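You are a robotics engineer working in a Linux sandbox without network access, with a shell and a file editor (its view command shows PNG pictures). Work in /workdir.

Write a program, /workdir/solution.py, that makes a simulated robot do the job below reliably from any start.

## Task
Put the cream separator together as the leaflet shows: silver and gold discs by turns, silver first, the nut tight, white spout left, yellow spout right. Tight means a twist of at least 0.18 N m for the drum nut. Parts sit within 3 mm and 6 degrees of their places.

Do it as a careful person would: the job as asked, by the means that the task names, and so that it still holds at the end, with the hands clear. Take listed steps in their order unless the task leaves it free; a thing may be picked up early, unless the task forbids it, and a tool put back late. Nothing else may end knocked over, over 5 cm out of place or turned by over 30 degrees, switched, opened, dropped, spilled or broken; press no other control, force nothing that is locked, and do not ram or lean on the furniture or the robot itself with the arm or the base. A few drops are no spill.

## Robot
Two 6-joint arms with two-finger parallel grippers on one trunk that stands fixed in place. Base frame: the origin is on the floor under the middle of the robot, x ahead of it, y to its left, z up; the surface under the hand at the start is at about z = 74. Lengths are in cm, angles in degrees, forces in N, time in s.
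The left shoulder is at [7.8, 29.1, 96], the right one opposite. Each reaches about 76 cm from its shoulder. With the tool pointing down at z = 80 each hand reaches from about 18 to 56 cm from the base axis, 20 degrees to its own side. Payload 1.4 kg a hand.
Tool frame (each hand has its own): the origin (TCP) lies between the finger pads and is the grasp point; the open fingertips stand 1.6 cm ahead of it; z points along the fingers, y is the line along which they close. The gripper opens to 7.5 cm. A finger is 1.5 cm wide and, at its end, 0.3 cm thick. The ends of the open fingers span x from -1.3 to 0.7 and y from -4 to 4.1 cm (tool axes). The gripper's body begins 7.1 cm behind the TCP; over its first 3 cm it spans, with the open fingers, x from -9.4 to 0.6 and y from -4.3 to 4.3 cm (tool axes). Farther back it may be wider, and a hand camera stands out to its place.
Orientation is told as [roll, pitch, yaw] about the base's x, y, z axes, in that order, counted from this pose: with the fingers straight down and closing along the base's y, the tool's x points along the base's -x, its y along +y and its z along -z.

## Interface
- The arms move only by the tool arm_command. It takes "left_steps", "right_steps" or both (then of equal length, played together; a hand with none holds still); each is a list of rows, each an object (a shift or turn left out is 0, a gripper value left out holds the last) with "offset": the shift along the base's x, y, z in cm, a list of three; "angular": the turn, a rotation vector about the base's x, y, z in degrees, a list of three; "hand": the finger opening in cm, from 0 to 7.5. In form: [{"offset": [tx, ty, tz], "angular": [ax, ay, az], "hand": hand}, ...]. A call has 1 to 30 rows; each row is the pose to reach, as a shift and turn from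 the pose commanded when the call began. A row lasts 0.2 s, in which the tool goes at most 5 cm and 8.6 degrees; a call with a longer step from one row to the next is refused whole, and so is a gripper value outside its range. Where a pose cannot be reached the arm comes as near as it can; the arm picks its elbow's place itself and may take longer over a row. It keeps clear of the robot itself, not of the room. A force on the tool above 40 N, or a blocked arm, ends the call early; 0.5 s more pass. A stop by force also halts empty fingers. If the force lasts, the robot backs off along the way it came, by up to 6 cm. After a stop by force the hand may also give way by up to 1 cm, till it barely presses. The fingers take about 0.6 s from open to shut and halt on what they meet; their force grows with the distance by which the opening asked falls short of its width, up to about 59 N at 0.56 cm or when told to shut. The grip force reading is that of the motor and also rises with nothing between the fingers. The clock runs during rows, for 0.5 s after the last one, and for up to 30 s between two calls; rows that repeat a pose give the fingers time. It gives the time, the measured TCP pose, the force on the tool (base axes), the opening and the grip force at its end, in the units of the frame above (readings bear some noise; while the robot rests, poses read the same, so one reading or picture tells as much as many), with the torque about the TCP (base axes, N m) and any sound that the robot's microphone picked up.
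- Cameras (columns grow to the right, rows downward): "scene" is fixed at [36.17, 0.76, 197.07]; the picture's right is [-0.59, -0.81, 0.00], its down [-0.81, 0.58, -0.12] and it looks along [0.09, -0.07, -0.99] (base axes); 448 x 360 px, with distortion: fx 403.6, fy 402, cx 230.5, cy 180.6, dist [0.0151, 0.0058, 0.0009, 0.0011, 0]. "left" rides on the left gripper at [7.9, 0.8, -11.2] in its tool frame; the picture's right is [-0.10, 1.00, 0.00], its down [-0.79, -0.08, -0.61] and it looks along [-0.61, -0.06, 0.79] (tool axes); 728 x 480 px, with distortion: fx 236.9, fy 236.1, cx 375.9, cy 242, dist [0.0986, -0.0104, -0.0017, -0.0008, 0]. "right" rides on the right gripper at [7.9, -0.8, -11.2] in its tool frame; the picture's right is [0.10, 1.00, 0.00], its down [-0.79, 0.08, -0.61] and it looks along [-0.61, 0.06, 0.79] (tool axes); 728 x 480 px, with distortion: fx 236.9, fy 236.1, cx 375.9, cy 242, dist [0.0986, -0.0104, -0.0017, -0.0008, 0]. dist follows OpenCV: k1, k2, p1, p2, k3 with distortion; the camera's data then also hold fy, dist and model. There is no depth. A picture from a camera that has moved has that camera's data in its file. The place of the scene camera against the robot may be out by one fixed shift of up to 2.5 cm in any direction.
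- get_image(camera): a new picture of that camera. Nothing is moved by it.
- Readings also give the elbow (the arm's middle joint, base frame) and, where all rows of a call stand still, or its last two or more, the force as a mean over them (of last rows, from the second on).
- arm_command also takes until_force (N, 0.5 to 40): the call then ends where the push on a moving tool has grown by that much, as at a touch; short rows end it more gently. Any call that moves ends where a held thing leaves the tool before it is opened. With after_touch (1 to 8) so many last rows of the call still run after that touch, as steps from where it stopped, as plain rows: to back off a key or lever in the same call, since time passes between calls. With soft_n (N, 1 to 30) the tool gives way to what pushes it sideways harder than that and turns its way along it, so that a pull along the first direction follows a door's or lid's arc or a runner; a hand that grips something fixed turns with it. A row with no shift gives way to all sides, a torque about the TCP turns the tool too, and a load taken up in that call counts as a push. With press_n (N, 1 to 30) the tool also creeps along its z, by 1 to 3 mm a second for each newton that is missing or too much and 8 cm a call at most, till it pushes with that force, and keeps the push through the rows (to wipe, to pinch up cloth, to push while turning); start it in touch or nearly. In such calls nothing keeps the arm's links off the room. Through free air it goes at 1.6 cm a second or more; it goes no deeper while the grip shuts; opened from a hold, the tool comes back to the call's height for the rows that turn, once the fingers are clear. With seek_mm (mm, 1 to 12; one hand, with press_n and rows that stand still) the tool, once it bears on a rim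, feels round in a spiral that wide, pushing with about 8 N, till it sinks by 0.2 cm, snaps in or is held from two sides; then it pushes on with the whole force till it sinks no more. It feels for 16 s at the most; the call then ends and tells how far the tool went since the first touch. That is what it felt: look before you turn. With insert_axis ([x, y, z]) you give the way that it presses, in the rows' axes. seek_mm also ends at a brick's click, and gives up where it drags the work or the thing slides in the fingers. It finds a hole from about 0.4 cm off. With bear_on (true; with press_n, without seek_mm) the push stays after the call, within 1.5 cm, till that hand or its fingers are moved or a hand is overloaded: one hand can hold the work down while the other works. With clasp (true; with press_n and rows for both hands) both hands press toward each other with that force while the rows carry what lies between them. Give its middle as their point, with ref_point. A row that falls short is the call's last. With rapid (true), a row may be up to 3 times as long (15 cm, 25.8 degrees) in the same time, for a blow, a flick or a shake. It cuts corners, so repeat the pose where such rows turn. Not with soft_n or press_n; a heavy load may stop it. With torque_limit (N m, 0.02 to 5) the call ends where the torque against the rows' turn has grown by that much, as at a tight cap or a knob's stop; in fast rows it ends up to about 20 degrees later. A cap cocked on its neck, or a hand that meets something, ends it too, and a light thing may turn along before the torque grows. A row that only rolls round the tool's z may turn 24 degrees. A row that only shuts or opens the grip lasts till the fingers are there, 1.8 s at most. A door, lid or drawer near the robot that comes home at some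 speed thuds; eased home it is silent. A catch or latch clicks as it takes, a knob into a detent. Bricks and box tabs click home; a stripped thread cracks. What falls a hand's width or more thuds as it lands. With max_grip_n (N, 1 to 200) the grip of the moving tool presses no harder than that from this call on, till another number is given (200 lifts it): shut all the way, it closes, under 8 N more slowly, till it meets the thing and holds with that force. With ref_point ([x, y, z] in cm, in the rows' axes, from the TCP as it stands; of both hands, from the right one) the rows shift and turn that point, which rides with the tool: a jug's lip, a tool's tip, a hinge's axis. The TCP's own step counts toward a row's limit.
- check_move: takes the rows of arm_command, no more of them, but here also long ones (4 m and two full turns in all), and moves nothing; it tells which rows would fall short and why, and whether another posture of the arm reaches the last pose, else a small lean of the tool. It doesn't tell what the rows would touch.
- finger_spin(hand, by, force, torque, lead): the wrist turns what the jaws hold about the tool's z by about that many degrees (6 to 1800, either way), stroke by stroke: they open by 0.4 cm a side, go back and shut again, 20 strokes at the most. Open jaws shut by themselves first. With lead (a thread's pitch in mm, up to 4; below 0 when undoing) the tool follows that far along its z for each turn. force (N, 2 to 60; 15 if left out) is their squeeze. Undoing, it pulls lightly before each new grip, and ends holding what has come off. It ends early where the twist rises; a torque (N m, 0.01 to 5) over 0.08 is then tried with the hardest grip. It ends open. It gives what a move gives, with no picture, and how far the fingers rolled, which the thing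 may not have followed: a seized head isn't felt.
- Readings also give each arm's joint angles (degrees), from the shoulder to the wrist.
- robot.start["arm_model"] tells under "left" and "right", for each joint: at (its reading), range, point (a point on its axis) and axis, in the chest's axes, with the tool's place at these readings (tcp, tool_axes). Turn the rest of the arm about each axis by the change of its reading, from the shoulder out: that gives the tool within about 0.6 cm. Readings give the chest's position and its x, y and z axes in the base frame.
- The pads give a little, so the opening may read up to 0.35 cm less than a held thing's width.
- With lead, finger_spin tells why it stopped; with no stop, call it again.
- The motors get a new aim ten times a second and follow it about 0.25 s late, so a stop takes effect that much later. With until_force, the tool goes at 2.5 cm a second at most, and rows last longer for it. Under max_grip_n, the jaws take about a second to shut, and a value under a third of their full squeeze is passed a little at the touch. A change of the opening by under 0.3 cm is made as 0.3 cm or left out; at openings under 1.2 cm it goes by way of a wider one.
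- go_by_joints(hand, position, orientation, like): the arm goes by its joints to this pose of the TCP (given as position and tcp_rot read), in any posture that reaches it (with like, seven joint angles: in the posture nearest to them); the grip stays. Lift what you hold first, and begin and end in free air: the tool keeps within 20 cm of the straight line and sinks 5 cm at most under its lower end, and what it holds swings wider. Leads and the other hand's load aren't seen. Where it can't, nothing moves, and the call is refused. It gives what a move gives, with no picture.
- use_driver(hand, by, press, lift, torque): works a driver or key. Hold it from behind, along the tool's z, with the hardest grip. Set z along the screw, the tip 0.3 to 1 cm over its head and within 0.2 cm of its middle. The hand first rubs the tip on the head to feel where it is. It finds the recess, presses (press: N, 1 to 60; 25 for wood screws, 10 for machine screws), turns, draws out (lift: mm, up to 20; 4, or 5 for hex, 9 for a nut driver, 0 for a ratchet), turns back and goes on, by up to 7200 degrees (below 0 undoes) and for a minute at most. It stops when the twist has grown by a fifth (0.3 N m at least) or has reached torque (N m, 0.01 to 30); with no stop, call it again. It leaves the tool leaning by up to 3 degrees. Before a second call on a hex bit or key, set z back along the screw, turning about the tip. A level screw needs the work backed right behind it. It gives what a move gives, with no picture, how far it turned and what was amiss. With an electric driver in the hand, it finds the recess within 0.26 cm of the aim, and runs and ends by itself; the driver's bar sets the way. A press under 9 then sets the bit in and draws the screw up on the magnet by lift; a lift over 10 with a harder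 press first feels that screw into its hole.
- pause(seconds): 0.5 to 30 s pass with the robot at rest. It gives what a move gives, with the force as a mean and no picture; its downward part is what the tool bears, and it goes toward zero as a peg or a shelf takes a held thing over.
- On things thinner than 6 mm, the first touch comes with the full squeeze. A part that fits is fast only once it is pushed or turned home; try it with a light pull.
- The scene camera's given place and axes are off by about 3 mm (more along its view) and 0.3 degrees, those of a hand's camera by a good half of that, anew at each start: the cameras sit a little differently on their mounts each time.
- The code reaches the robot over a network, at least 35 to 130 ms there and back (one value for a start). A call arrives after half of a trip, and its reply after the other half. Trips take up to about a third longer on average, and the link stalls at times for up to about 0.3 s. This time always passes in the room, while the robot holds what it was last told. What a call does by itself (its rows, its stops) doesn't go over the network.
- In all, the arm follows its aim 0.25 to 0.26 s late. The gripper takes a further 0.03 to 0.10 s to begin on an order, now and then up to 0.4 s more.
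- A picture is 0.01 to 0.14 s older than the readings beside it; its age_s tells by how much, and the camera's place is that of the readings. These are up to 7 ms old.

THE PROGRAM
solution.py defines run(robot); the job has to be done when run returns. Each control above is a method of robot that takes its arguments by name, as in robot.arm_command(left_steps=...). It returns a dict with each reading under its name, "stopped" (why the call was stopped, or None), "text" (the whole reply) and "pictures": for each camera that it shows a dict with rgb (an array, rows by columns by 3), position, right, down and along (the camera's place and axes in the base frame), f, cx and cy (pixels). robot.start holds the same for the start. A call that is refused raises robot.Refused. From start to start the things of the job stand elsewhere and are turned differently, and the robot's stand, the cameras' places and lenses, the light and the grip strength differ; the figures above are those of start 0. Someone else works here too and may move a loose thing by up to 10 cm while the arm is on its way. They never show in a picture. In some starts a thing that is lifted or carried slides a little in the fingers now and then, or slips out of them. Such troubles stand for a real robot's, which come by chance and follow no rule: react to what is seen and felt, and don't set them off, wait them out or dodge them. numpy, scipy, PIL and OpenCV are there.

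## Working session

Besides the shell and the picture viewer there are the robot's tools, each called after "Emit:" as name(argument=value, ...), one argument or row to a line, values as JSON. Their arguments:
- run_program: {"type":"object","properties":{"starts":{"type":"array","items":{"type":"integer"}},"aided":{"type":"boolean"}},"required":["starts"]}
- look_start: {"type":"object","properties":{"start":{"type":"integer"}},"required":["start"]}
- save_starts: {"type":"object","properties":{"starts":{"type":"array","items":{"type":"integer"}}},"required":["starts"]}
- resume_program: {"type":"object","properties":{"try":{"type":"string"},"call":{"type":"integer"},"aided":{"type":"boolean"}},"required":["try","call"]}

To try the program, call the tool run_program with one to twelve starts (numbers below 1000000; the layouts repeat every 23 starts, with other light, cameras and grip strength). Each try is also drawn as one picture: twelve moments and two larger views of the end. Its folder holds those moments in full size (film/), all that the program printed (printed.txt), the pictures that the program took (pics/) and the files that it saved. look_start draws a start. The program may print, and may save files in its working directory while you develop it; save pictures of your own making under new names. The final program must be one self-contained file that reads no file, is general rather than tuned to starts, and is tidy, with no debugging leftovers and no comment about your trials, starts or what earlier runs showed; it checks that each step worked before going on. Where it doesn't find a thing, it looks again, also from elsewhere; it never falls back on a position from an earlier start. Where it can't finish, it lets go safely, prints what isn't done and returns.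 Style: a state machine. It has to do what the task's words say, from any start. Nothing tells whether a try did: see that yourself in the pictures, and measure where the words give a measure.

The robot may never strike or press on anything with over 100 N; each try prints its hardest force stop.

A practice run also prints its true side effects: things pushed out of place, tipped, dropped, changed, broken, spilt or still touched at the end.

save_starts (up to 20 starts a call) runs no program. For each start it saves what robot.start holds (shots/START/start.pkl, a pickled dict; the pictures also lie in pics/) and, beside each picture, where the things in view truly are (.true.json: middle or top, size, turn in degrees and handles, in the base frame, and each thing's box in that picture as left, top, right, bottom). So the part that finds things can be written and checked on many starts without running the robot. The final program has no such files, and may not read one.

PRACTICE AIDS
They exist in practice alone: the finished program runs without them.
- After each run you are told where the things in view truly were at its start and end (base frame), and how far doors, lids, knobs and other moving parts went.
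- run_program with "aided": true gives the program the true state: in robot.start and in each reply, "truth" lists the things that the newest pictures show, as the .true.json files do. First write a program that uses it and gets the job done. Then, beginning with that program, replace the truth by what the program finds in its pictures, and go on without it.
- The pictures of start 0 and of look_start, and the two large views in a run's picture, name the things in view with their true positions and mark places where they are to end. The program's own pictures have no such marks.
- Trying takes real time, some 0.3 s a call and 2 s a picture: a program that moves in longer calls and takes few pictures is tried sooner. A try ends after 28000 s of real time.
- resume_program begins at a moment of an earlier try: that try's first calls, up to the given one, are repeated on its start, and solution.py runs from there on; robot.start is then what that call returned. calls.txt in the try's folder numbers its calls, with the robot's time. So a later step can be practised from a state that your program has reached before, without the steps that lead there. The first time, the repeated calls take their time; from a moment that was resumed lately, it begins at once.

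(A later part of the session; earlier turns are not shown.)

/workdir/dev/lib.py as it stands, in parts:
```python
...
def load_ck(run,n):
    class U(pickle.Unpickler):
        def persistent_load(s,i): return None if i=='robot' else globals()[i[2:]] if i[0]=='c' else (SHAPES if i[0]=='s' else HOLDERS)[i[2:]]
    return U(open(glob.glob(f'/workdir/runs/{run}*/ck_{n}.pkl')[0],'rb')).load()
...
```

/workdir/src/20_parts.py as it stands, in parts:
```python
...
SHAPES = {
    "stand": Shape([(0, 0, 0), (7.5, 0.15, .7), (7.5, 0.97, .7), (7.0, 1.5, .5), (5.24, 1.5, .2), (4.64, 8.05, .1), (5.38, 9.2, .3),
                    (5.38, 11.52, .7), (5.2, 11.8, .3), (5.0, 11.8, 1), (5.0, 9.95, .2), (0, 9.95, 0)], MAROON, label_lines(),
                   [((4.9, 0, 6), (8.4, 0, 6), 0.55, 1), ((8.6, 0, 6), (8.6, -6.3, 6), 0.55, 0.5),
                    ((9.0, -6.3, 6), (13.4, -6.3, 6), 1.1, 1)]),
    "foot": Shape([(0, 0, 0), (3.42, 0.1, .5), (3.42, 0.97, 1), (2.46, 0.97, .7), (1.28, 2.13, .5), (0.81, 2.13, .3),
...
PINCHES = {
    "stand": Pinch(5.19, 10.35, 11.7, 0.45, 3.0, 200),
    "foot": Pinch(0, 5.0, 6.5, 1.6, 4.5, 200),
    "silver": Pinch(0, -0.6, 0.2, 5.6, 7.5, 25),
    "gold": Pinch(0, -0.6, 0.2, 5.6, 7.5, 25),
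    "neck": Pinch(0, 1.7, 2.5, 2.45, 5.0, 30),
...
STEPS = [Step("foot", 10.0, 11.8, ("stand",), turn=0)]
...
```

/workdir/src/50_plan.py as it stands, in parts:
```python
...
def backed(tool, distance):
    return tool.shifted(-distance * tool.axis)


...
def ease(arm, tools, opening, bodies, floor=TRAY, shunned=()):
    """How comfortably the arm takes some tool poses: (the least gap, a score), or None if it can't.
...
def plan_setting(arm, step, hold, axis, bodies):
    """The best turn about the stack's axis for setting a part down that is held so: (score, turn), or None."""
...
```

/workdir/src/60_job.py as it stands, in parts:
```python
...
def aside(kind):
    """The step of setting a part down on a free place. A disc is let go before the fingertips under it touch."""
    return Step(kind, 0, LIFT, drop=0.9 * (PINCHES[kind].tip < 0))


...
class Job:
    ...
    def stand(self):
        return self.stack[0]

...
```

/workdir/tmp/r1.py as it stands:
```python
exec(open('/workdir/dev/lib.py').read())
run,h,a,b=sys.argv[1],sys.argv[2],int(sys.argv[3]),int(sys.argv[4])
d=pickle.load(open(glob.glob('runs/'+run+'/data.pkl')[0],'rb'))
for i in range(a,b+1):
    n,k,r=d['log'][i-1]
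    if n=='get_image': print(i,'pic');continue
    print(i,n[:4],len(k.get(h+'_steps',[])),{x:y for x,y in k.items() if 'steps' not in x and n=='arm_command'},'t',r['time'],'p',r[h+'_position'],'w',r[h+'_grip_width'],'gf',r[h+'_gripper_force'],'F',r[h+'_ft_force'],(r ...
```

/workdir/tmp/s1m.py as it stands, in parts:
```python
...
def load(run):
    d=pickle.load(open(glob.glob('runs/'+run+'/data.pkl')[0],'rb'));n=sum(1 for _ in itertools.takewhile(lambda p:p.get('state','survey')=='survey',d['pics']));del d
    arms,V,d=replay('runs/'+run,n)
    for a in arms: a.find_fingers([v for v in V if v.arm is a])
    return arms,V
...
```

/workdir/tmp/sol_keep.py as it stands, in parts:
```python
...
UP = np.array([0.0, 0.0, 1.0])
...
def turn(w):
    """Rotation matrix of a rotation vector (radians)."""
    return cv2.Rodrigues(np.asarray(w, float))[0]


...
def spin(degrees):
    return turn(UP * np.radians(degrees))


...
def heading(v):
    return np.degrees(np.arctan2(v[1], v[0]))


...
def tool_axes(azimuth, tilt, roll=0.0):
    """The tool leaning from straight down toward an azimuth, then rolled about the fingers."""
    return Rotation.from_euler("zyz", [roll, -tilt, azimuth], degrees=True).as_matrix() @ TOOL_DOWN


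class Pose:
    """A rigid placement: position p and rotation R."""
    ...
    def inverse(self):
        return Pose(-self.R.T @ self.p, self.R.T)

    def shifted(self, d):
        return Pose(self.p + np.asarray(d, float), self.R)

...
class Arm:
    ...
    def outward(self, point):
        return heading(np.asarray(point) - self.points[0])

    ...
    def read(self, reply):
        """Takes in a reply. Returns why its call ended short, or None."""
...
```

Emit:
run_program(
  starts=[18,19,44,22,56,40],
  aided=true,
)

```text
start 18: the program ran to its end; ended at 1604 s after 978 calls; force stops 0; side effects: none; picture: runs/048_start18/film.png
truly, at the start (base frame, cm): cream separator stand middle [53.0, -3.7, 79.9], turned -11.0 degrees; drum foot middle [31.3, 20.1, 79.6], turned -23.0 degrees; silver cone disc middle [48.8, 39.9, 76.9], turned -106.0 degrees; gold cone disc middle [42.7, 50.6, 76.9], turned -106.0 degrees; silver cone disc middle [59.8, 16.8, 76.9], turned -106.0 degrees; gold cone disc middle [57.1, 37.5, 76.9], turned -106.0 degrees; silver cone disc middle [59.5, 45.9, 76.9], turned -106.0 degrees; gold cone disc middle [46.4, 31.5, 76.9], turned -106.0 degrees; silver cone disc middle [62.2, 25.5, 76.9], turned -106.0 degrees; gold cone disc middle [51.1, 48.3, 76.9], turned -106.0 degrees; silver cone disc middle [54.8, 29.2, 76.9], turned -106.0 degrees; blue neck disc middle [36.7, 28.6, 76.2], turned -21.0 degrees; drum hood middle [52.3, 20.7, 78.4], turned 81.0 degrees; white milk spout middle [33.5, -44.2, 77.6], turned -90.0 degrees; yellow cream spout middle [45.5, -27.3, 77.1], turned -90.0 degrees; float chamber middle [62.7, -26.2, 76.8], turned -92.0 degrees
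truly, at the end (base frame, cm): cream separator stand middle [38.2, -6.4, 79.9], turned -89.0 degrees; drum foot middle [35.2, -6.4, 88.8], turned -89.0 degrees; blue neck disc middle [35.2, -6.4, 90.1], turned -67.0 degrees; drum hood middle [57.8, 2.8, 77.3], turned -22.0 degrees; white milk spout middle [33.5, -44.2, 77.6], turned -90.0 degrees; yellow cream spout middle [45.5, -27.3, 77.1], turned -90.0 degrees; float chamber middle [62.7, -26.2, 76.8], turned -92.0 degrees; red float middle [29.8, -21.6, 76.1], turned -105.0 degrees; milk tank middle [53.1, -49.5, 79.0], turned 124.0 degrees; milk stopper middle [34.0, -30.0, 80.2], turned -90.0 degrees; drum nut middle [35.9, 42.2, 75.5], turned -69.0 degrees; spout drying board middle [47.0, -36.0, 75.6], turned -90.0 degrees; disc drying board middle [50.9, 33.3, 76.1], turned -106.0 degrees
stand at [35.1  -6.57 74.26] 0.73 goal [34. -6.] strokes 6
carry: the left arm was stopped on its way: stopped in row 20 (left hand): the held thing left the tool; the commanded pose is now the measured one
refound gold [52.29 10.18 75.19] [0.13 0.13 0.98] from [50.09  6.93 95.5 ]
pick: the fingers didn't get round the gold
pick: the fingers didn't get round the gold
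carry: the left arm was stopped on its way: stopped in row 8 (left hand): the held thing left the tool; the commanded pose is now the measured one
search: the hood wasn't found
search: the hood wasn't found
search: the hood wasn't found
search: the hood wasn't found
search: the hood wasn't found
search: the hood wasn't found
search: the hood wasn't found
Not done: hood, nut, white, yellow, chamber, float, bowl, plug, tightening the nut
calls 978 pics 313 cpu 228

start 19: the program ran to its end; ended at 1550 s after 960 calls; force stops 0; side effects: none; picture: runs/048_start19/film.png
truly, at the start (base frame, cm): cream separator stand middle [55.4, 0.6, 79.9], turned -80.0 degrees; drum foot middle [31.3, 17.6, 79.6], turned -99.0 degrees; silver cone disc middle [41.1, 36.9, 76.9], turned -90.0 degrees; gold cone disc middle [32.5, 45.6, 76.9], turned -90.0 degrees; silver cone disc middle [57.9, 17.6, 76.9], turned -90.0 degrees; gold cone disc middle [49.8, 36.9, 76.9], turned -90.0 degrees; silver cone disc middle [49.9, 45.6, 76.9], turned -90.0 degrees; gold cone disc middle [41.1, 28.2, 76.9], turned -90.0 degrees; silver cone disc middle [57.9, 26.6, 76.9], turned -90.0 degrees; gold cone disc middle [41.2, 45.6, 76.9], turned -90.0 degrees; silver cone disc middle [49.8, 28.2, 76.9], turned -90.0 degrees; blue neck disc middle [28.3, 27.9, 76.2], turned 120.0 degrees; drum hood middle [49.1, 16.0, 78.4], turned 83.0 degrees; white milk spout middle [33.5, -44.2, 77.6], turned -90.0 degrees; yellow cream spout middle [50.8, -20.6, 77.1], turned 91.0 degrees; float chamber middle [66.1, -28.4, 76.8], turned 21.0 degrees
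truly, at the end (base frame, cm): cream separator stand middle [37.1, -4.3, 79.9], turned -89.0 degrees; drum foot middle [34.1, -4.4, 88.8], turned -94.0 degrees; drum hood middle [34.0, -4.4, 88.6], turned 44.0 degrees; white milk spout middle [33.9, -0.6, 87.8], turned -89.0 degrees; yellow cream spout middle [34.1, -8.2, 92.2], turned -89.0 degrees; float chamber middle [34.0, -4.4, 95.8], turned 59.0 degrees; red float middle [34.1, -4.4, 96.1], turned 161.0 degrees; milk tank middle [34.0, -4.4, 101.3], turned -155.0 degrees; milk stopper middle [34.0, -4.3, 103.5], turned -40.0 degrees; drum nut middle [34.1, -4.4, 92.9], turned -157.0 degrees; spout drying board middle [47.0, -36.0, 75.6], turned -90.0 degrees; disc drying board middle [44.9, 31.1, 76.1], turned -90.0 degrees
stand at [33.85 -4.22 74.06] 0.72 goal [34.  -5.5] strokes 5
tight 17 strokes, free 0.05, twist 0.45, h 18.20
carry: the right arm was stopped on its way: stopped in row 8 (right hand): the held thing left the tool; the commanded pose is now the measured one
refound float [ 39.06 -21.78  74.77] [-0.01  0.01  1.  ] from [ 40.14 -26.13  86.53]
The cream separator is put together.
calls 960 pics 196 cpu 182

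start 44: the program ran to its end; ended at 1472 s after 916 calls; force stops 0; side effects: none; picture: runs/048_start44/film.png
truly, at the start (base frame, cm): cream separator stand middle [58.5, -8.5, 79.9], turned -84.0 degrees; drum foot middle [34.2, 19.2, 79.6], turned 72.0 degrees; silver cone disc middle [48.3, 37.2, 76.9], turned -98.0 degrees; gold cone disc middle [40.8, 47.0, 76.9], turned -98.0 degrees; silver cone disc middle [62.3, 15.8, 76.9], turned -98.0 degrees; gold cone disc middle [56.9, 36.0, 76.9], turned -98.0 degrees; silver cone disc middle [58.1, 44.6, 76.9], turned -98.0 degrees; gold cone disc middle [47.1, 28.5, 76.9], turned -98.0 degrees; silver cone disc middle [63.5, 24.7, 76.9], turned -98.0 degrees; gold cone disc middle [49.5, 45.8, 76.9], turned -98.0 degrees; silver cone disc middle [55.7, 27.4, 76.9], turned -98.0 degrees; blue neck disc middle [38.5, 29.7, 76.2], turned -98.0 degrees; drum hood middle [52.0, 12.3, 78.4], turned -52.0 degrees; white milk spout middle [38.1, -49.7, 77.6], turned -93.0 degrees; yellow cream spout middle [50.9, -33.5, 77.1], turned -93.0 degrees; float chamber middle [68.4, -28.8, 76.8], turned 151.0 degrees
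truly, at the end (base frame, cm): cream separator stand middle [40.0, -8.4, 79.9], turned -89.0 degrees; drum foot middle [37.0, -8.5, 88.8], turned -4.0 degrees; drum hood middle [37.0, -8.4, 88.6], turned -80.0 degrees; white milk spout middle [37.0, -4.5, 87.8], turned -89.0 degrees; yellow cream spout middle [37.2, -12.2, 92.2], turned -89.0 degrees; float chamber middle [37.1, -8.3, 95.8], turned -169.0 degrees; red float middle [37.1, -8.3, 96.1], turned 162.0 degrees; milk tank middle [37.0, -8.3, 101.3], turned -21.0 degrees; milk stopper middle [37.0, -8.3, 103.5], turned -6.0 degrees; drum nut middle [37.0, -8.5, 92.9], turned -42.0 degrees; spout drying board middle [52.0, -42.2, 75.6], turned -93.0 degrees; disc drying board middle [51.3, 30.9, 76.1], turned -98.0 degrees
stand at [36.98 -8.34 74.26] 0.83 goal [37. -9.] strokes 5
tight 17 strokes, free 0.04, twist 0.39, h 18.20
pick: the plug isn't where it was
refound plug [ 39.3  -35.9   74.81] [0.   0.01 1.  ] from [ 40.96 -36.08  75.12]
The cream separator is put together.
calls 916 pics 189 cpu 160

start 22: the program ran to its end; ended at 1667 s after 1017 calls; force stops 0; side effects: none; picture: runs/048_start22/film.png
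truly, at the start (base frame, cm): cream separator stand middle [55.0, -5.8, 79.9], turned -69.0 degrees; drum foot middle [42.7, 13.0, 79.6], turned 111.0 degrees; silver cone disc middle [48.3, 34.0, 76.9], turned -96.0 degrees; gold cone disc middle [40.5, 43.5, 76.9], turned -96.0 degrees; silver cone disc middle [63.1, 13.2, 76.9], turned -96.0 degrees; gold cone disc middle [57.0, 33.2, 76.9], turned -96.0 degrees; silver cone disc middle [57.8, 41.8, 76.9], turned -96.0 degrees; gold cone disc middle [47.5, 25.4, 76.9], turned -96.0 degrees; silver cone disc middle [64.0, 22.1, 76.9], turned -96.0 degrees; gold cone disc middle [49.2, 42.7, 76.9], turned -96.0 degrees; silver cone disc middle [56.1, 24.5, 76.9], turned -96.0 degrees; blue neck disc middle [35.9, 25.6, 76.2], turned -100.0 degrees; drum hood middle [52.2, 14.2, 78.4], turned -96.0 degrees; white milk spout middle [38.5, -49.2, 77.6], turned -90.0 degrees; yellow cream spout middle [50.5, -32.4, 77.1], turned -90.0 degrees; float chamber middle [64.3, -32.3, 76.8], turned 98.0 degrees
truly, at the end (base frame, cm): cream separator stand middle [40.8, -8.8, 79.9], turned -87.0 degrees; drum foot middle [37.8, -8.9, 88.8], turned -2.0 degrees; drum hood middle [37.8, -8.9, 88.6], turned -108.0 degrees; white milk spout middle [37.6, -5.2, 87.8], turned -87.0 degrees; yellow cream spout middle [37.8, -12.8, 92.2], turned -87.0 degrees; float chamber middle [37.6, -8.9, 95.8], turned 131.0 degrees; milk tank middle [37.5, -9.0, 101.3], turned -108.0 degrees; milk stopper middle [37.5, -9.1, 103.5], turned -48.0 degrees; drum nut middle [37.8, -8.9, 92.9], turned 173.0 degrees; spout drying board middle [52.0, -41.0, 75.6], turned -90.0 degrees; disc drying board middle [51.5, 27.9, 76.1], turned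 -96.0 degrees
stand at [37.83 -8.59 74.17] 2.46 goal [37. -9.] strokes 4
pick: the foot isn't where it was
refound foot [44.72 15.38 74.86] [0.01 0.01 1.  ] from [42.71 13.1  74.86]
carry: the left arm was stopped on its way: stopped in row 9 (left hand): the held thing left the tool; the commanded pose is now the measured one
refound neck [43.5  15.74 74.99] [-0. -0.  1.] from [43.89 12.49 86.95]
carry: the left arm was stopped on its way: stopped in row 6 (left hand): the held thing left the tool; the commanded pose is now the measured one
refound hood [53.74  9.71 74.7 ] [ 0. -0.  1.] from [50.81  5.83 85.1 ]
tight 17 strokes, free 0.04, twist 0.40, h 18.20
The cream separator is put together.
calls 1017 pics 215 cpu 187

start 56: the program ran to its end; ended at 1443 s after 869 calls; force stops 1, the hardest at 40 N; side effects: none; picture: runs/048_start56/film.png
truly, at the start (base frame, cm): cream separator stand middle [54.4, 1.9, 79.9], turned -78.0 degrees; drum foot middle [36.9, 17.8, 79.6], turned 138.0 degrees; silver cone disc middle [42.1, 41.8, 76.9], turned -92.0 degrees; gold cone disc middle [33.7, 50.7, 76.9], turned -92.0 degrees; silver cone disc middle [58.4, 22.0, 76.9], turned -92.0 degrees; gold cone disc middle [50.8, 41.5, 76.9], turned -92.0 degrees; silver cone disc middle [51.0, 50.2, 76.9], turned -92.0 degrees; gold cone disc middle [41.9, 33.1, 76.9], turned -92.0 degrees; silver cone disc middle [58.6, 31.0, 76.9], turned -92.0 degrees; gold cone disc middle [42.4, 50.5, 76.9], turned -92.0 degrees; silver cone disc middle [50.6, 32.8, 76.9], turned -92.0 degrees; blue neck disc middle [32.3, 31.4, 76.2], turned -88.0 degrees; drum hood middle [49.4, 20.6, 78.4], turned 59.0 degrees; white milk spout middle [32.3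, -45.2, 77.6], turned -89.0 degrees; yellow cream spout middle [44.1, -28.2, 77.1], turned -89.0 degrees; float chamber middle [65.0, -26.6, 76.8], turned 62.0 degrees
truly, at the end (base frame, cm): cream separator stand middle [36.2, -5.5, 79.9], turned -89.0 degrees; drum foot middle [33.2, -5.6, 88.8], turned 87.0 degrees; drum hood middle [33.2, -5.6, 88.6], turned 19.0 degrees; white milk spout middle [33.1, -1.7, 87.8], turned -88.0 degrees; yellow cream spout middle [33.2, -9.5, 92.2], turned -88.0 degrees; float chamber middle [33.1, -5.7, 95.8], turned 98.0 degrees; red float middle [33.2, -5.6, 96.1], turned -63.0 degrees; milk tank middle [33.0, -5.7, 101.3], turned 153.0 degrees; milk stopper middle [33.0, -5.7, 103.5], turned -66.0 degrees; drum nut middle [33.2, -5.6, 92.9], turned 179.0 degrees; disc drying board middle [45.7, 35.9, 76.1], turned -92.0 degrees; spout drying board middle [45.7, -36.8, 75.6], turned -89.0 degrees
stand at [32.95 -5.6  74.27] 1.81 goal [34.  -6.5] strokes 4
tight 18 strokes, free 0.03, twist 0.40, h 18.20
The cream separator is put together.
calls 869 pics 181 cpu 166

start 40: the program ran to its end; ended at 1519 s after 876 calls; force stops 0; side effects: none; picture: runs/048_start40/film.png
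truly, at the start (base frame, cm): cream separator stand middle [52.2, -4.5, 79.9], turned -5.0 degrees; drum foot middle [34.3, 15.6, 79.6], turned 52.0 degrees; silver cone disc middle [37.8, 38.6, 76.9], turned -90.0 degrees; gold cone disc middle [29.1, 47.3, 76.9], turned -90.0 degrees; silver cone disc middle [54.6, 19.2, 76.9], turned -90.0 degrees; gold cone disc middle [46.5, 38.5, 76.9], turned -90.0 degrees; silver cone disc middle [46.5, 47.2, 76.9], turned -90.0 degrees; gold cone disc middle [37.8, 29.9, 76.9], turned -90.0 degrees; silver cone disc middle [54.6, 28.2, 76.9], turned -90.0 degrees; gold cone disc middle [37.8, 47.3, 76.9], turned -90.0 degrees; silver cone disc middle [46.5, 29.8, 76.9], turned -90.0 degrees; blue neck disc middle [29.5, 31.9, 76.2], turned 165.0 degrees; drum hood middle [44.5, 21.8, 78.4], turned 97.0 degrees; white milk spout middle [32.4, -48.3, 77.6], turned -91.0 degrees; yellow cream spout middle [44.6, -31.6, 77.1], turned -91.0 degrees; float chamber middle [65.7, -29.0, 76.8], turned 15.0 degrees
truly, at the end (base frame, cm): cream separator stand middle [38.6, -7.3, 79.9], turned -89.0 degrees; drum foot middle [35.6, -7.3, 88.8], turned -4.0 degrees; drum hood middle [35.7, -7.3, 88.6], turned 54.0 degrees; white milk spout middle [35.6, -3.5, 87.8], turned -89.0 degrees; yellow cream spout middle [35.7, -11.2, 92.2], turned -89.0 degrees; float chamber middle [35.6, -7.3, 95.8], turned 56.0 degrees; red float middle [35.5, -7.3, 96.1], turned 143.0 degrees; milk tank middle [35.6, -7.2, 101.3], turned -106.0 degrees; milk stopper middle [35.5, -7.3, 103.5], turned -51.0 degrees; drum nut middle [35.6, -7.3, 92.9], turned 166.0 degrees; spout drying board middle [46.0, -40.3, 75.6], turned -91.0 degrees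; disc drying board middle [41.6, 32.8, 76.1], turned -90.0 degrees
stand at [35.39 -7.11 74.08] 0.99 goal [34.  -7.5] strokes 5
tight 17 strokes, free 0.04, twist 0.38, h 18.20
The cream separator is put together.
calls 876 pics 179 cpu 162
```

View /workdir/runs/048_start18/film.png

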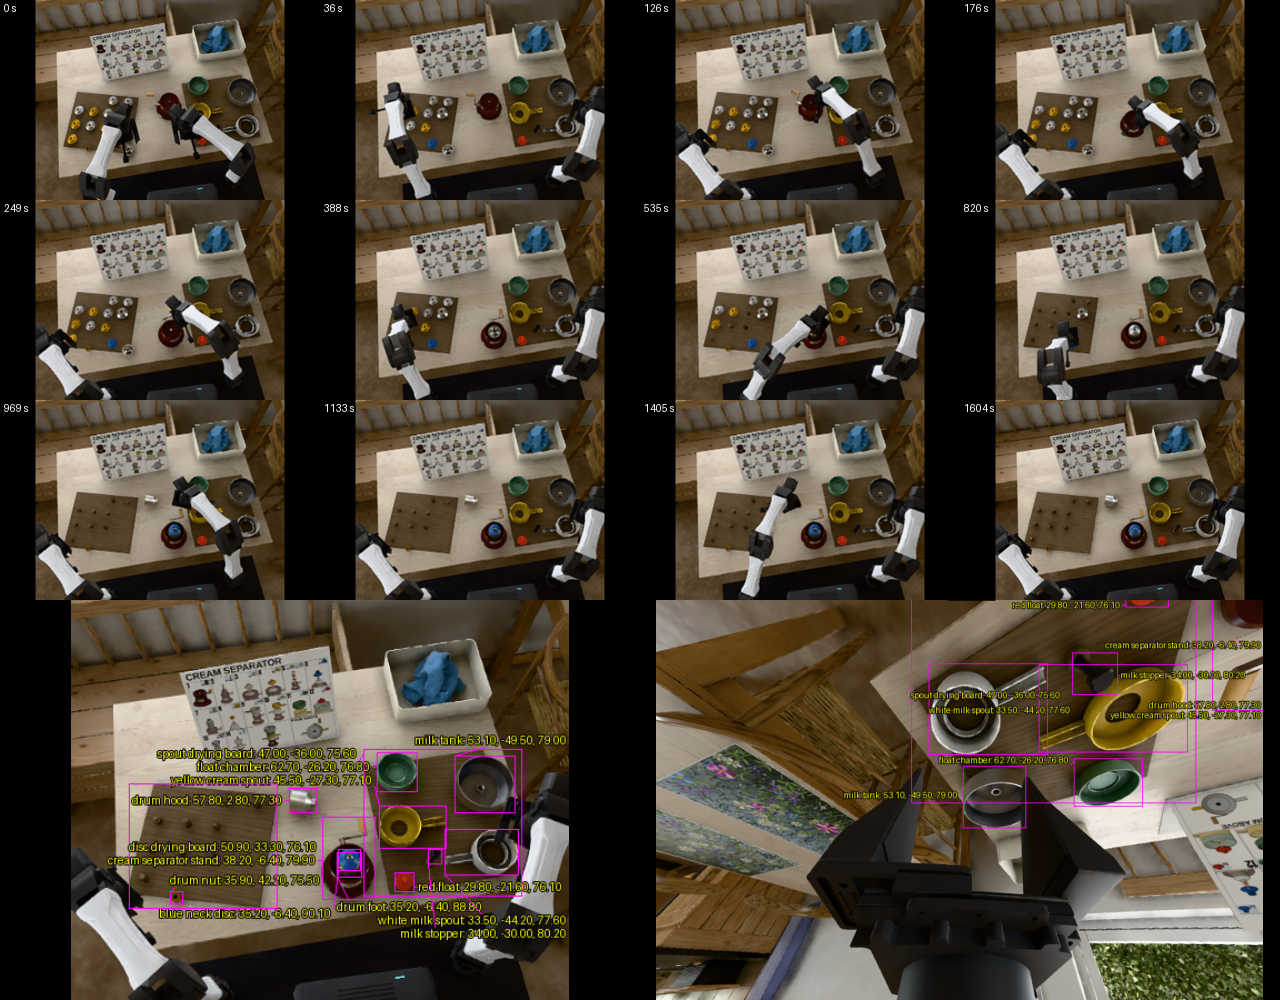

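```bash
cd /workdir; grep -n "STATE recover" runs/048_start18/log.txt | head -3; awk '/refound gold/{p=1} p' runs/048_start18/log.txt | cut -c1-150 | head -42; echo; grep -n -i "stopped\|force" runs/048_start56/calls.txt | grep -v until_force | head -5; python3 - <<'EOF'
import pickle
d=pickle.load(open('/workdir/runs/048_start56/data.pkl','rb'))
for i,(n,k,r) in enumerate(d['log']):
    if r.get('stopped'): print(i+1,n,r['stopped'][:150],{a:b for a,b in k.items() if 'steps' not in a})
EOF
```

```text
351:434 STATE recover 9 pic 96
362:457 STATE recover 9 pic 104
370:468 STATE recover 9 pic 106
445 refound gold [52.29 10.18 75.19] [0.13 0.13 0.98] from [50.09  6.93 95.5 ]
449 STATE choose 9 pic 102
449 STATE pick 9 pic 102
449 pick gold left [52.65  9.65 73.96] tilt 20.00 
453   seen gold [-0.02  0.2  -0.1 ] m 0.73 lean 0.9
455   seen gold [-0.07 -0.2  -0.05] m 0.77 lean 1.4
456   at grip [-0.04  0.12  0.48] None
457   at grip [0.04 0.27 0.47] None
457 STATE recover 9 pic 104
460 STATE choose 9 pic 104
460 STATE pick 9 pic 104
460 pick gold left [52.56  9.65 73.82] tilt 20.00 
464   seen gold [ 0.15  0.11 -0.03] m 0.69 lean 0.7
466   seen gold [-0.16 -0.26  0.03] m 0.73 lean 0.9
467   at grip [0.1  0.16 0.52] None
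468   at grip [0.15 0.14 0.5 ] None
468 STATE recover 9 pic 106
471 STATE choose 9 pic 106
471 STATE pick 9 pic 106
471 pick gold left [52.55  9.5  73.82] tilt 20.00 
475   seen gold [0.03 0.18 0.07] m 0.77 lean 0.6
477   seen gold [ 0.11  0.3  -0.03] m 0.77 lean 0.6
478   at grip [ 0.05 -0.07  0.03] None
480   width 5.55
483   held m 0.79 w 124 shown 0.95
483   in hand [ 0.07  0.05 -0.07] [-0.31 -0.63 -0.12] o 5.55
483 STATE carry 9 pic 109
486 STATE line_up 9 pic 109
487   held m 0.71 w 125 shown 0.95
487   in hand [ 0.01  0.01 -0.  ] [ 0.14  0.25 -0.08] o 5.55
487   stack [-0.23 -0.24 -0.1 ] lean 0.5 m 0.69 w 295 [0.03 0.03 0.04]
487   lined [0.22 0.09 0.21] lean 0.38
488 STATE lower 9 pic 110
489   low 19.41 [ 0.04  0.06 19.38] [ 1.7 -2.4  0.6]
490   low 18.32 [ 0.06  0.04 18.31] [ 0.9 -1.7 -0.1]
491   low 17.23 [-0.04  0.1  17.26] [ 3.1 -2.6  0.3]
492   low 16.14 [-0.02 -0.03 16.19] [-0.5  0.   0.6]
493   low 15.05 [-0.07  0.02 15.06] [-0.1  0.1  0.3]
493 STATE let_go 9 pic 110
496 STATE check 10 pic 110
497   stack [-0.08 -0.18  0.02] lean 0.6 m 0.69 w 354 [0.02 0.02 0.04]
497 placed gold [ 0.02 -0.02 -0.04] lean 0.7 off 0.0 m 0.60 w 74

440 arm_command stopped in row 1 (left hand): the force on the tool passed its limit at 40 N (the readings are from after the stop); the commanded pose is now the mea {'max_grip_n': 30}
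518 arm_command stopped in row 2 (left hand): it sank and bears again, or is held from two sides; the commanded pose is now the measured one {'press_n': 6, 'seek_mm': 5, 'insert_axis': [0, 0, -1]}
```

```bash
cd /workdir; grep -E "^4(3[0-9]|4[0-9]) " runs/048_start56/log.txt | cut -c1-150; python3 tmp/r1.py 048_start56 left 434 446 | cut -c1-220; echo; grep -B3 -A12 "pick plug" runs/048_start44/log.txt | cut -c1-140 | head -50; python3 tmp/r1.py 048_start18 left 454 459 | cut -c1-220;python3 tmp/r1.py 048_start18 left 477 482 | cut -c1-220
```

```text
431 STATE check 11 pic 93
432   stack [-0.22 -0.25  0.15] lean 1.0 m 0.72 w 364 [0.02 0.02 0.04]
432 placed silver [ 0.05 -0.05 -0.1 ] lean 1.0 off 0.0 m 0.64 w 76
432 STATE choose 11 pic 94
432 STATE pick 11 pic 94
432 pick neck left [31.87 31.33 74.95] tilt 15.00 
436   seen neck [0.05 0.19 0.05] m 0.83 lean 1.3
438   seen neck [-0.1   0.08  0.09] m 0.84 lean 1.7
439   at grip [-0.1   0.03 -0.02] None
441   width 2.44
444   held m 0.83 w 78 shown 0.64
444   in hand [ 0.19  0.04 -0.17] [-0.03  0.55 -0.37] o 2.44
444 STATE carry 11 pic 97
447 STATE line_up 11 pic 97
448   held m 0.81 w 78 shown 0.64
448   in hand [ 0.04  0.   -0.05] [-0.03  0.27 -0.02] o 2.44
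448   stack [-0.05 -0.02 -0.01] lean 0.9 m 0.71 w 264 [0.03 0.03 0.05]
448   lined [-0.2  -0.19 -0.02] lean 0.76
449 STATE lower 11 pic 98
434 go_b 0 {} t 686.3 p [30.78, 30.53, 84.2] w 6.84 gf 0.0 F [0.4, -1.2, -0.5]  []
435 arm_ 2 {'max_grip_n': 200} t 687.4 p [30.91, 30.54, 84.26] w 5.04 gf 0.0 F [-0.1, 0.2, -0.2]  []
436 pic
437 arm_ 5 {} t 689.1 p [31.31, 31.06, 81.14] w 5.04 gf 0.1 F [-1.4, -0.8, 1.7]  []
438 pic
439 arm_ 10 {'until_force': 12} t 691.8 p [31.93, 31.49, 78.5] w 5.04 gf 0.0 F [-0.7, -0.9, 0.7]  []
440 arm_ 2 {'max_grip_n': 30} t 693.6 p [32.11, 31.5, 78.52] w 2.44 gf 28.8 F [1.6, 0.3, 5.1] stopped in row 1 (left hand): the force on the tool passed its limit a []
441 arm_ 2 {'max_grip_n': 30} t 694.6 p [32.13, 31.47, 78.53] w 2.44 gf 28.8 F [-0.8, -0.7, 1.3]  []
442 arm_ 6 {} t 696.4 p [32.16, 31.5, 81.36] w 2.44 gf 28.9 F [0.4, -0.7, -1.1]  []
443 arm_ 3 {} t 697.6 p [32.19, 31.46, 81.71] w 2.44 gf 28.6 F [-0.1, -0.6, -1.1]  []
444 pic
445 go_b 0 {} t 698.5 p [32.2, 31.46, 81.71] w 2.44 gf 28.8 F [0.3, 0.4, -0.9]  []
446 arm_ 28 {} t 704.8 p [32.11, -6.92, 98.44] w 2.44 gf 29.3 F [0.4, -1.2, -0.5]  []

868 placed bowl [-0.04  0.03  0.01] lean 0.5 off 0.0 m 0.74 w 424
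868 STATE choose 19 pic 175
868 STATE pick 19 pic 175
868 pick plug right [ 39.35 -35.78  74.87] tilt 35.00 
872   seen plug [ 1.61 -0.3   0.25] m 0.44 lean 1.2
874 STATE recover 19 pic 177
876 STATE choose 19 pic 177
876 STATE search 19 pic 177
884 refound plug [ 39.3  -35.9   74.81] [0.   0.01 1.  ] from [ 40.96 -36.08  75.12]
888 STATE choose 19 pic 183
888 STATE pick 19 pic 183
888 pick plug right [ 39.49 -35.89  74.78] tilt 35.00 
892   seen plug [ 1.03 -1.24  0.2 ] m 0.45 lean 0.9
895   seen plug [-0.26  0.31  0.38] m 0.41 lean 2.3
896   at grip [-0.12  0.1   0.  ] None
897   width 2.30
900   held m 0.65 w 114 shown 0.78
900   in hand [ 1.46 -0.19 -0.85] [-0.37  9.2  -3.26] o 2.30
900 STATE carry 19 pic 186
903 STATE line_up 19 pic 186
904   held m 0.66 w 112 shown 0.77
904   in hand [-0.03  0.03  0.14] [-0.06 -0.22  0.12] o 2.30
904   stack [-0.29  0.24  0.01] lean 0.6 m 0.75 w 332 [0.07 0.07 0.02]
904   lined [-0.04  0.19 -0.27] lean 0.15
454 arm_ 5 {} t 710.5 p [52.02, 10.42, 78.64] w 7.51 gf 0.0 F [-2.0, 1.4, 0.0]  []
455 pic
456 arm_ 10 {'until_force': 12} t 713.3 p [52.73, 9.77, 76.4] w 7.47 gf 0.1 F [-3.5, 0.6, 11.2]  []
457 arm_ 2 {'until_force': 12} t 714.4 p [52.8, 9.92, 76.39] w 7.47 gf 0.1 F [-3.8, 1.6, 10.5]  []
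458 arm_ 1 {} t 715.2 p [52.8, 9.95, 76.57] w 7.47 gf 0.1 F [0.5, -1.9, 5.5]  []
459 arm_ 2 {'max_grip_n': 200} t 716.1 p [52.81, 9.98, 76.57] w 7.51 gf 0.0 F [0.3, -0.6, 3.7]  []
477 pic
478 arm_ 10 {'until_force': 12} t 745.2 p [52.27, 9.41, 76.0] w 7.51 gf 0.0 F [-2.1, 1.7, 0.8]  []
479 arm_ 7 {'until_force': 5} t 746.6 p [52.27, 9.32, 75.87] w 7.47 gf 0.0 F [0.9, -0.6, 3.4] stopped in row 4 (left hand): the force on the tool changed by as much []
480 arm_ 2 {'max_grip_n': 25} t 748.5 p [52.36, 9.29, 75.84] w 5.55 gf 21.2 F [-1.0, 0.4, 2.4]  []
481 arm_ 9 {} t 751.1 p [52.26, 9.41, 81.04] w 5.55 gf 21.7 F [0.9, -1.2, -1.6]  []
482 arm_ 3 {} t 752.2 p [52.24, 9.47, 81.17] w 5.55 gf 21.3 F [-0.4, -0.1, -1.0]  []
```

```bash
cd /workdir; export OMP_NUM_THREADS=1; cp -r src old/src11; grep -n "STATE\|refound" runs/048_start18/log.txt | awk -F: '$1>440' | head -24 | cut -c1-80; cat > tmp/l1.py <<'EOF'
exec(open('/workdir/dev/lib.py').read())
def note(*a,level=0): pass
J=load_ck('048_start18',434)
print(np.degrees(J.left.limits).round(0))
SIDES={'hood':((3.29,0),(3.29,4.5)),'foot':((3.42,0.97),(0.61,9.5)),'plug':((0.58,0),(1.19,8.97))}
def lying(kind,head,place):
    (r0,z0),(r1,z1)=SIDES[kind];R=spin(head)@turn((0,np.pi/2+np.arctan2(r0-r1,z1-z0),0))
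    P=Pose(R=R);return P.shifted(np.r_[place[:2]-P(SHAPES[kind].middle)[:2],place[2]-P((r0,0,z0))[2]])
def grips(kind,P):
    for way in (0,180):
        for w in range(-50,61,5):
            R=tool_axes(heading(P.axis)+way,w);yield way,w,P.inverse()*Pose(P(UP*PINCHES[kind].level)-R@(-0.1,0,1.0),R)
kind=sys.argv[1];arm=J.right if kind=='plug' else J.left;s=arm.side
st=J.stand.pose;bodies=[J.stand.body]
if kind=='plug': step=STEPS[-1];axis=st;bodies+=[(SHAPES['bowl'],st*Pose(UP*23.1))]
else: step=aside(kind);axis=Pose((42,18,74.8))
ok={}
for place in ((32,16),(42,18),(52,18),(45,2),(57,3),(40,40),(58,35)):
    place=np.array([place[0],place[1]*s-(12 if s<0 else 0),74.8]);o=[]
    for head in range(0,360,30):
        P=lying(kind,arm.outward(place)+head,place);found=[];any_=0
        for way,w,g in grips(kind,P):
            tool=P*g;e=ease(arm,[tool.shifted(3.6*UP),tool,backed(tool,3),backed(tool,6)],PINCHES[kind].opening,[(SHAPES[kind],P)],74.8)
            if e and e[0]>0.05:
                any_+=1
                if (way,w) not in ok: ok[way,w]=plan_setting(arm,step,g.inverse(),axis,bodies)
                if ok[way,w]: found.append((way,w))
        o.append('%d:%s'%(head,('%d/%d..%d'%(found[0][0],found[0][1],found[-1][1]) if found else '-' if any_ else 'X')))
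    print(kind,place,*o,flush=True)
print(sorted(k for k,v in ok.items() if v))
EOF
for k in hood foot plug; do python3 tmp/l1.py $k > tmp/l1_$k.txt 2>&1 & done; wait; cat tmp/l1_hood.txt; tail -n 8 tmp/l1_foot.txt tmp/l1_plug.txt
```

```text
451:549 STATE centre 11 pic 121
456:550 STATE let_go 11 pic 122
457:553 STATE check 12 pic 122
460:554 STATE choose 12 pic 123
461:554 STATE pick 12 pic 123
469:565 STATE carry 12 pic 126
470:566 STATE recover 12 pic 126
471:568 STATE choose 12 pic 126
472:568 STATE search 12 pic 126
473:625 STATE recover 12 pic 153
474:627 STATE choose 12 pic 153
475:627 STATE search 12 pic 153
476:684 STATE recover 12 pic 180
477:686 STATE choose 12 pic 180
478:686 STATE search 12 pic 180
479:743 STATE recover 12 pic 207
480:745 STATE choose 12 pic 207
481:745 STATE search 12 pic 207
482:802 STATE recover 12 pic 234
483:804 STATE choose 12 pic 234
484:804 STATE search 12 pic 234
485:861 STATE recover 12 pic 261
486:863 STATE choose 12 pic 261
487:863 STATE search 12 pic 261
[[-143.  168.]
 [ -83.  113.]
 [  46.  170.]
 [ -85.   85.]
 [  14.  166.]
 [-114.  114.]]
hood [32.  16.  74.8] 0:- 30:- 60:0/-40..-35 90:0/-45..-35 120:0/-45..55 150:180/45..55 180:- 210:- 240:- 270:0/-45..-35 300:0/-40..-35 330:-
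hood [42.  18.  74.8] 0:- 30:- 60:- 90:0/-45..-35 120:0/-45..55 150:180/45..55 180:180/45..55 210:180/45..55 240:0/-45..55 270:0/-45..45 300:- 330:-
hood [52.  18.  74.8] 0:- 30:- 60:- 90:- 120:0/-45..55 150:180/45..55 180:180/45..55 210:180/45..55 240:0/-45..55 270:- 300:- 330:-
hood [45.   2.  74.8] 0:- 30:- 60:- 90:- 120:0/-45..55 150:180/45..55 180:180/45..55 210:180/45..55 240:0/-45..55 270:- 300:- 330:-
hood [57.   3.  74.8] 0:- 30:- 60:- 90:X 120:0/-45..55 150:180/45..55 180:180/45..55 210:180/45..55 240:180/50..55 270:X 300:- 330:-
hood [40.  40.  74.8] 0:- 30:- 60:- 90:0/-45..-35 120:0/-45..55 150:180/45..55 180:180/45..55 210:180/45..55 240:0/-45..55 270:0/-45..45 300:- 330:-
hood [58.  35.  74.8] 0:- 30:- 60:- 90:X 120:0/-45..55 150:180/45..55 180:180/45..55 210:180/45..55 240:180/45..55 270:X 300:- 330:-
[(0, -45), (0, -40), (0, -35), (180, 45), (180, 50), (180, 55)]
==> tmp/l1_foot.txt <==
foot [32.  16.  74.8] 0:- 30:- 60:- 90:- 120:180/45..50 150:180/45..50 180:- 210:- 240:- 270:- 300:- 330:-
foot [42.  18.  74.8] 0:- 30:- 60:- 90:- 120:180/45..50 150:180/45..50 180:180/45..50 210:180/45..50 240:180/45..50 270:180/45..45 300:- 330:-
foot [52.  18.  74.8] 0:- 30:- 60:- 90:- 120:180/45..50 150:180/45..50 180:180/45..50 210:180/45..50 240:180/45..50 270:- 300:- 330:-
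foot [45.   2.  74.8] 0:- 30:- 60:- 90:- 120:180/45..50 150:180/45..50 180:180/45..50 210:180/45..50 240:180/45..50 270:- 300:- 330:-
foot [57.   3.  74.8] 0:- 30:- 60:X 90:X 120:180/45..50 150:180/45..50 180:180/45..50 210:180/45..50 240:180/45..50 270:X 300:X 330:-
foot [40.  40.  74.8] 0:- 30:- 60:- 90:- 120:180/45..50 150:- 180:- 210:180/45..50 240:180/45..50 270:- 300:- 330:-
foot [58.  35.  74.8] 0:- 30:- 60:- 90:X 120:180/45..50 150:180/45..50 180:180/45..50 210:180/45..50 240:180/45..50 270:X 300:- 330:-
[(180, 45), (180, 50)]

==> tmp/l1_plug.txt <==
plug [ 32.  -28.   74.8] 0:0/-25..10 30:0/-30..10 60:0/-35..10 90:0/-35..10 120:0/-20..10 150:- 180:- 210:- 240:0/-35..45 270:0/-35..10 300:0/-35..10 330:0/-30..10
plug [ 42.  -30.   74.8] 0:0/-10..10 30:0/-10..10 60:0/-25..10 90:0/-35..10 120:0/-35..45 150:180/40..45 180:- 210:180/40..45 240:0/-35..45 270:0/-35..10 300:0/-25..10 330:0/-10..10
plug [ 52.  -30.   74.8] 0:0/10..10 30:0/10..10 60:0/5..10 90:0/-25..10 120:0/-35..45 150:180/40..45 180:180/40..45 210:180/40..45 240:0/-35..45 270:0/-25..10 300:0/5..10 330:0/10..10
plug [ 45.  -14.   74.8] 0:0/5..10 30:0/0..10 60:0/-5..10 90:0/-35..10 120:0/-35..45 150:180/40..45 180:180/40..45 210:180/40..45 240:0/-35..45 270:0/-35..10 300:0/-10..10 330:0/0..10
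plug [ 57.  -15.   74.8] 0:- 30:- 60:- 90:X 120:0/-35..45 150:180/40..45 180:180/40..45 210:180/40..45 240:0/-35..45 270:X 300:- 330:-
plug [ 40.  -52.   74.8] 0:0/0..10 30:0/0..10 60:0/-10..10 90:0/-35..10 120:0/-35..45 150:180/40..45 180:180/40..40 210:- 240:0/-35..5 270:0/-35..10 300:0/-15..10 330:0/0..10
plug [ 58.  -47.   74.8] 0:- 30:- 60:- 90:X 120:0/-35..45 150:180/40..45 180:180/40..45 210:180/40..45 240:0/-35..45 270:X 300:- 330:-
[(0, -35), (0, -30), (0, -25), (0, -20), (0, -15), (0, -10), (0, -5), (0, 0), (0, 5), (0, 10), (180, 40), (180, 45)]
```

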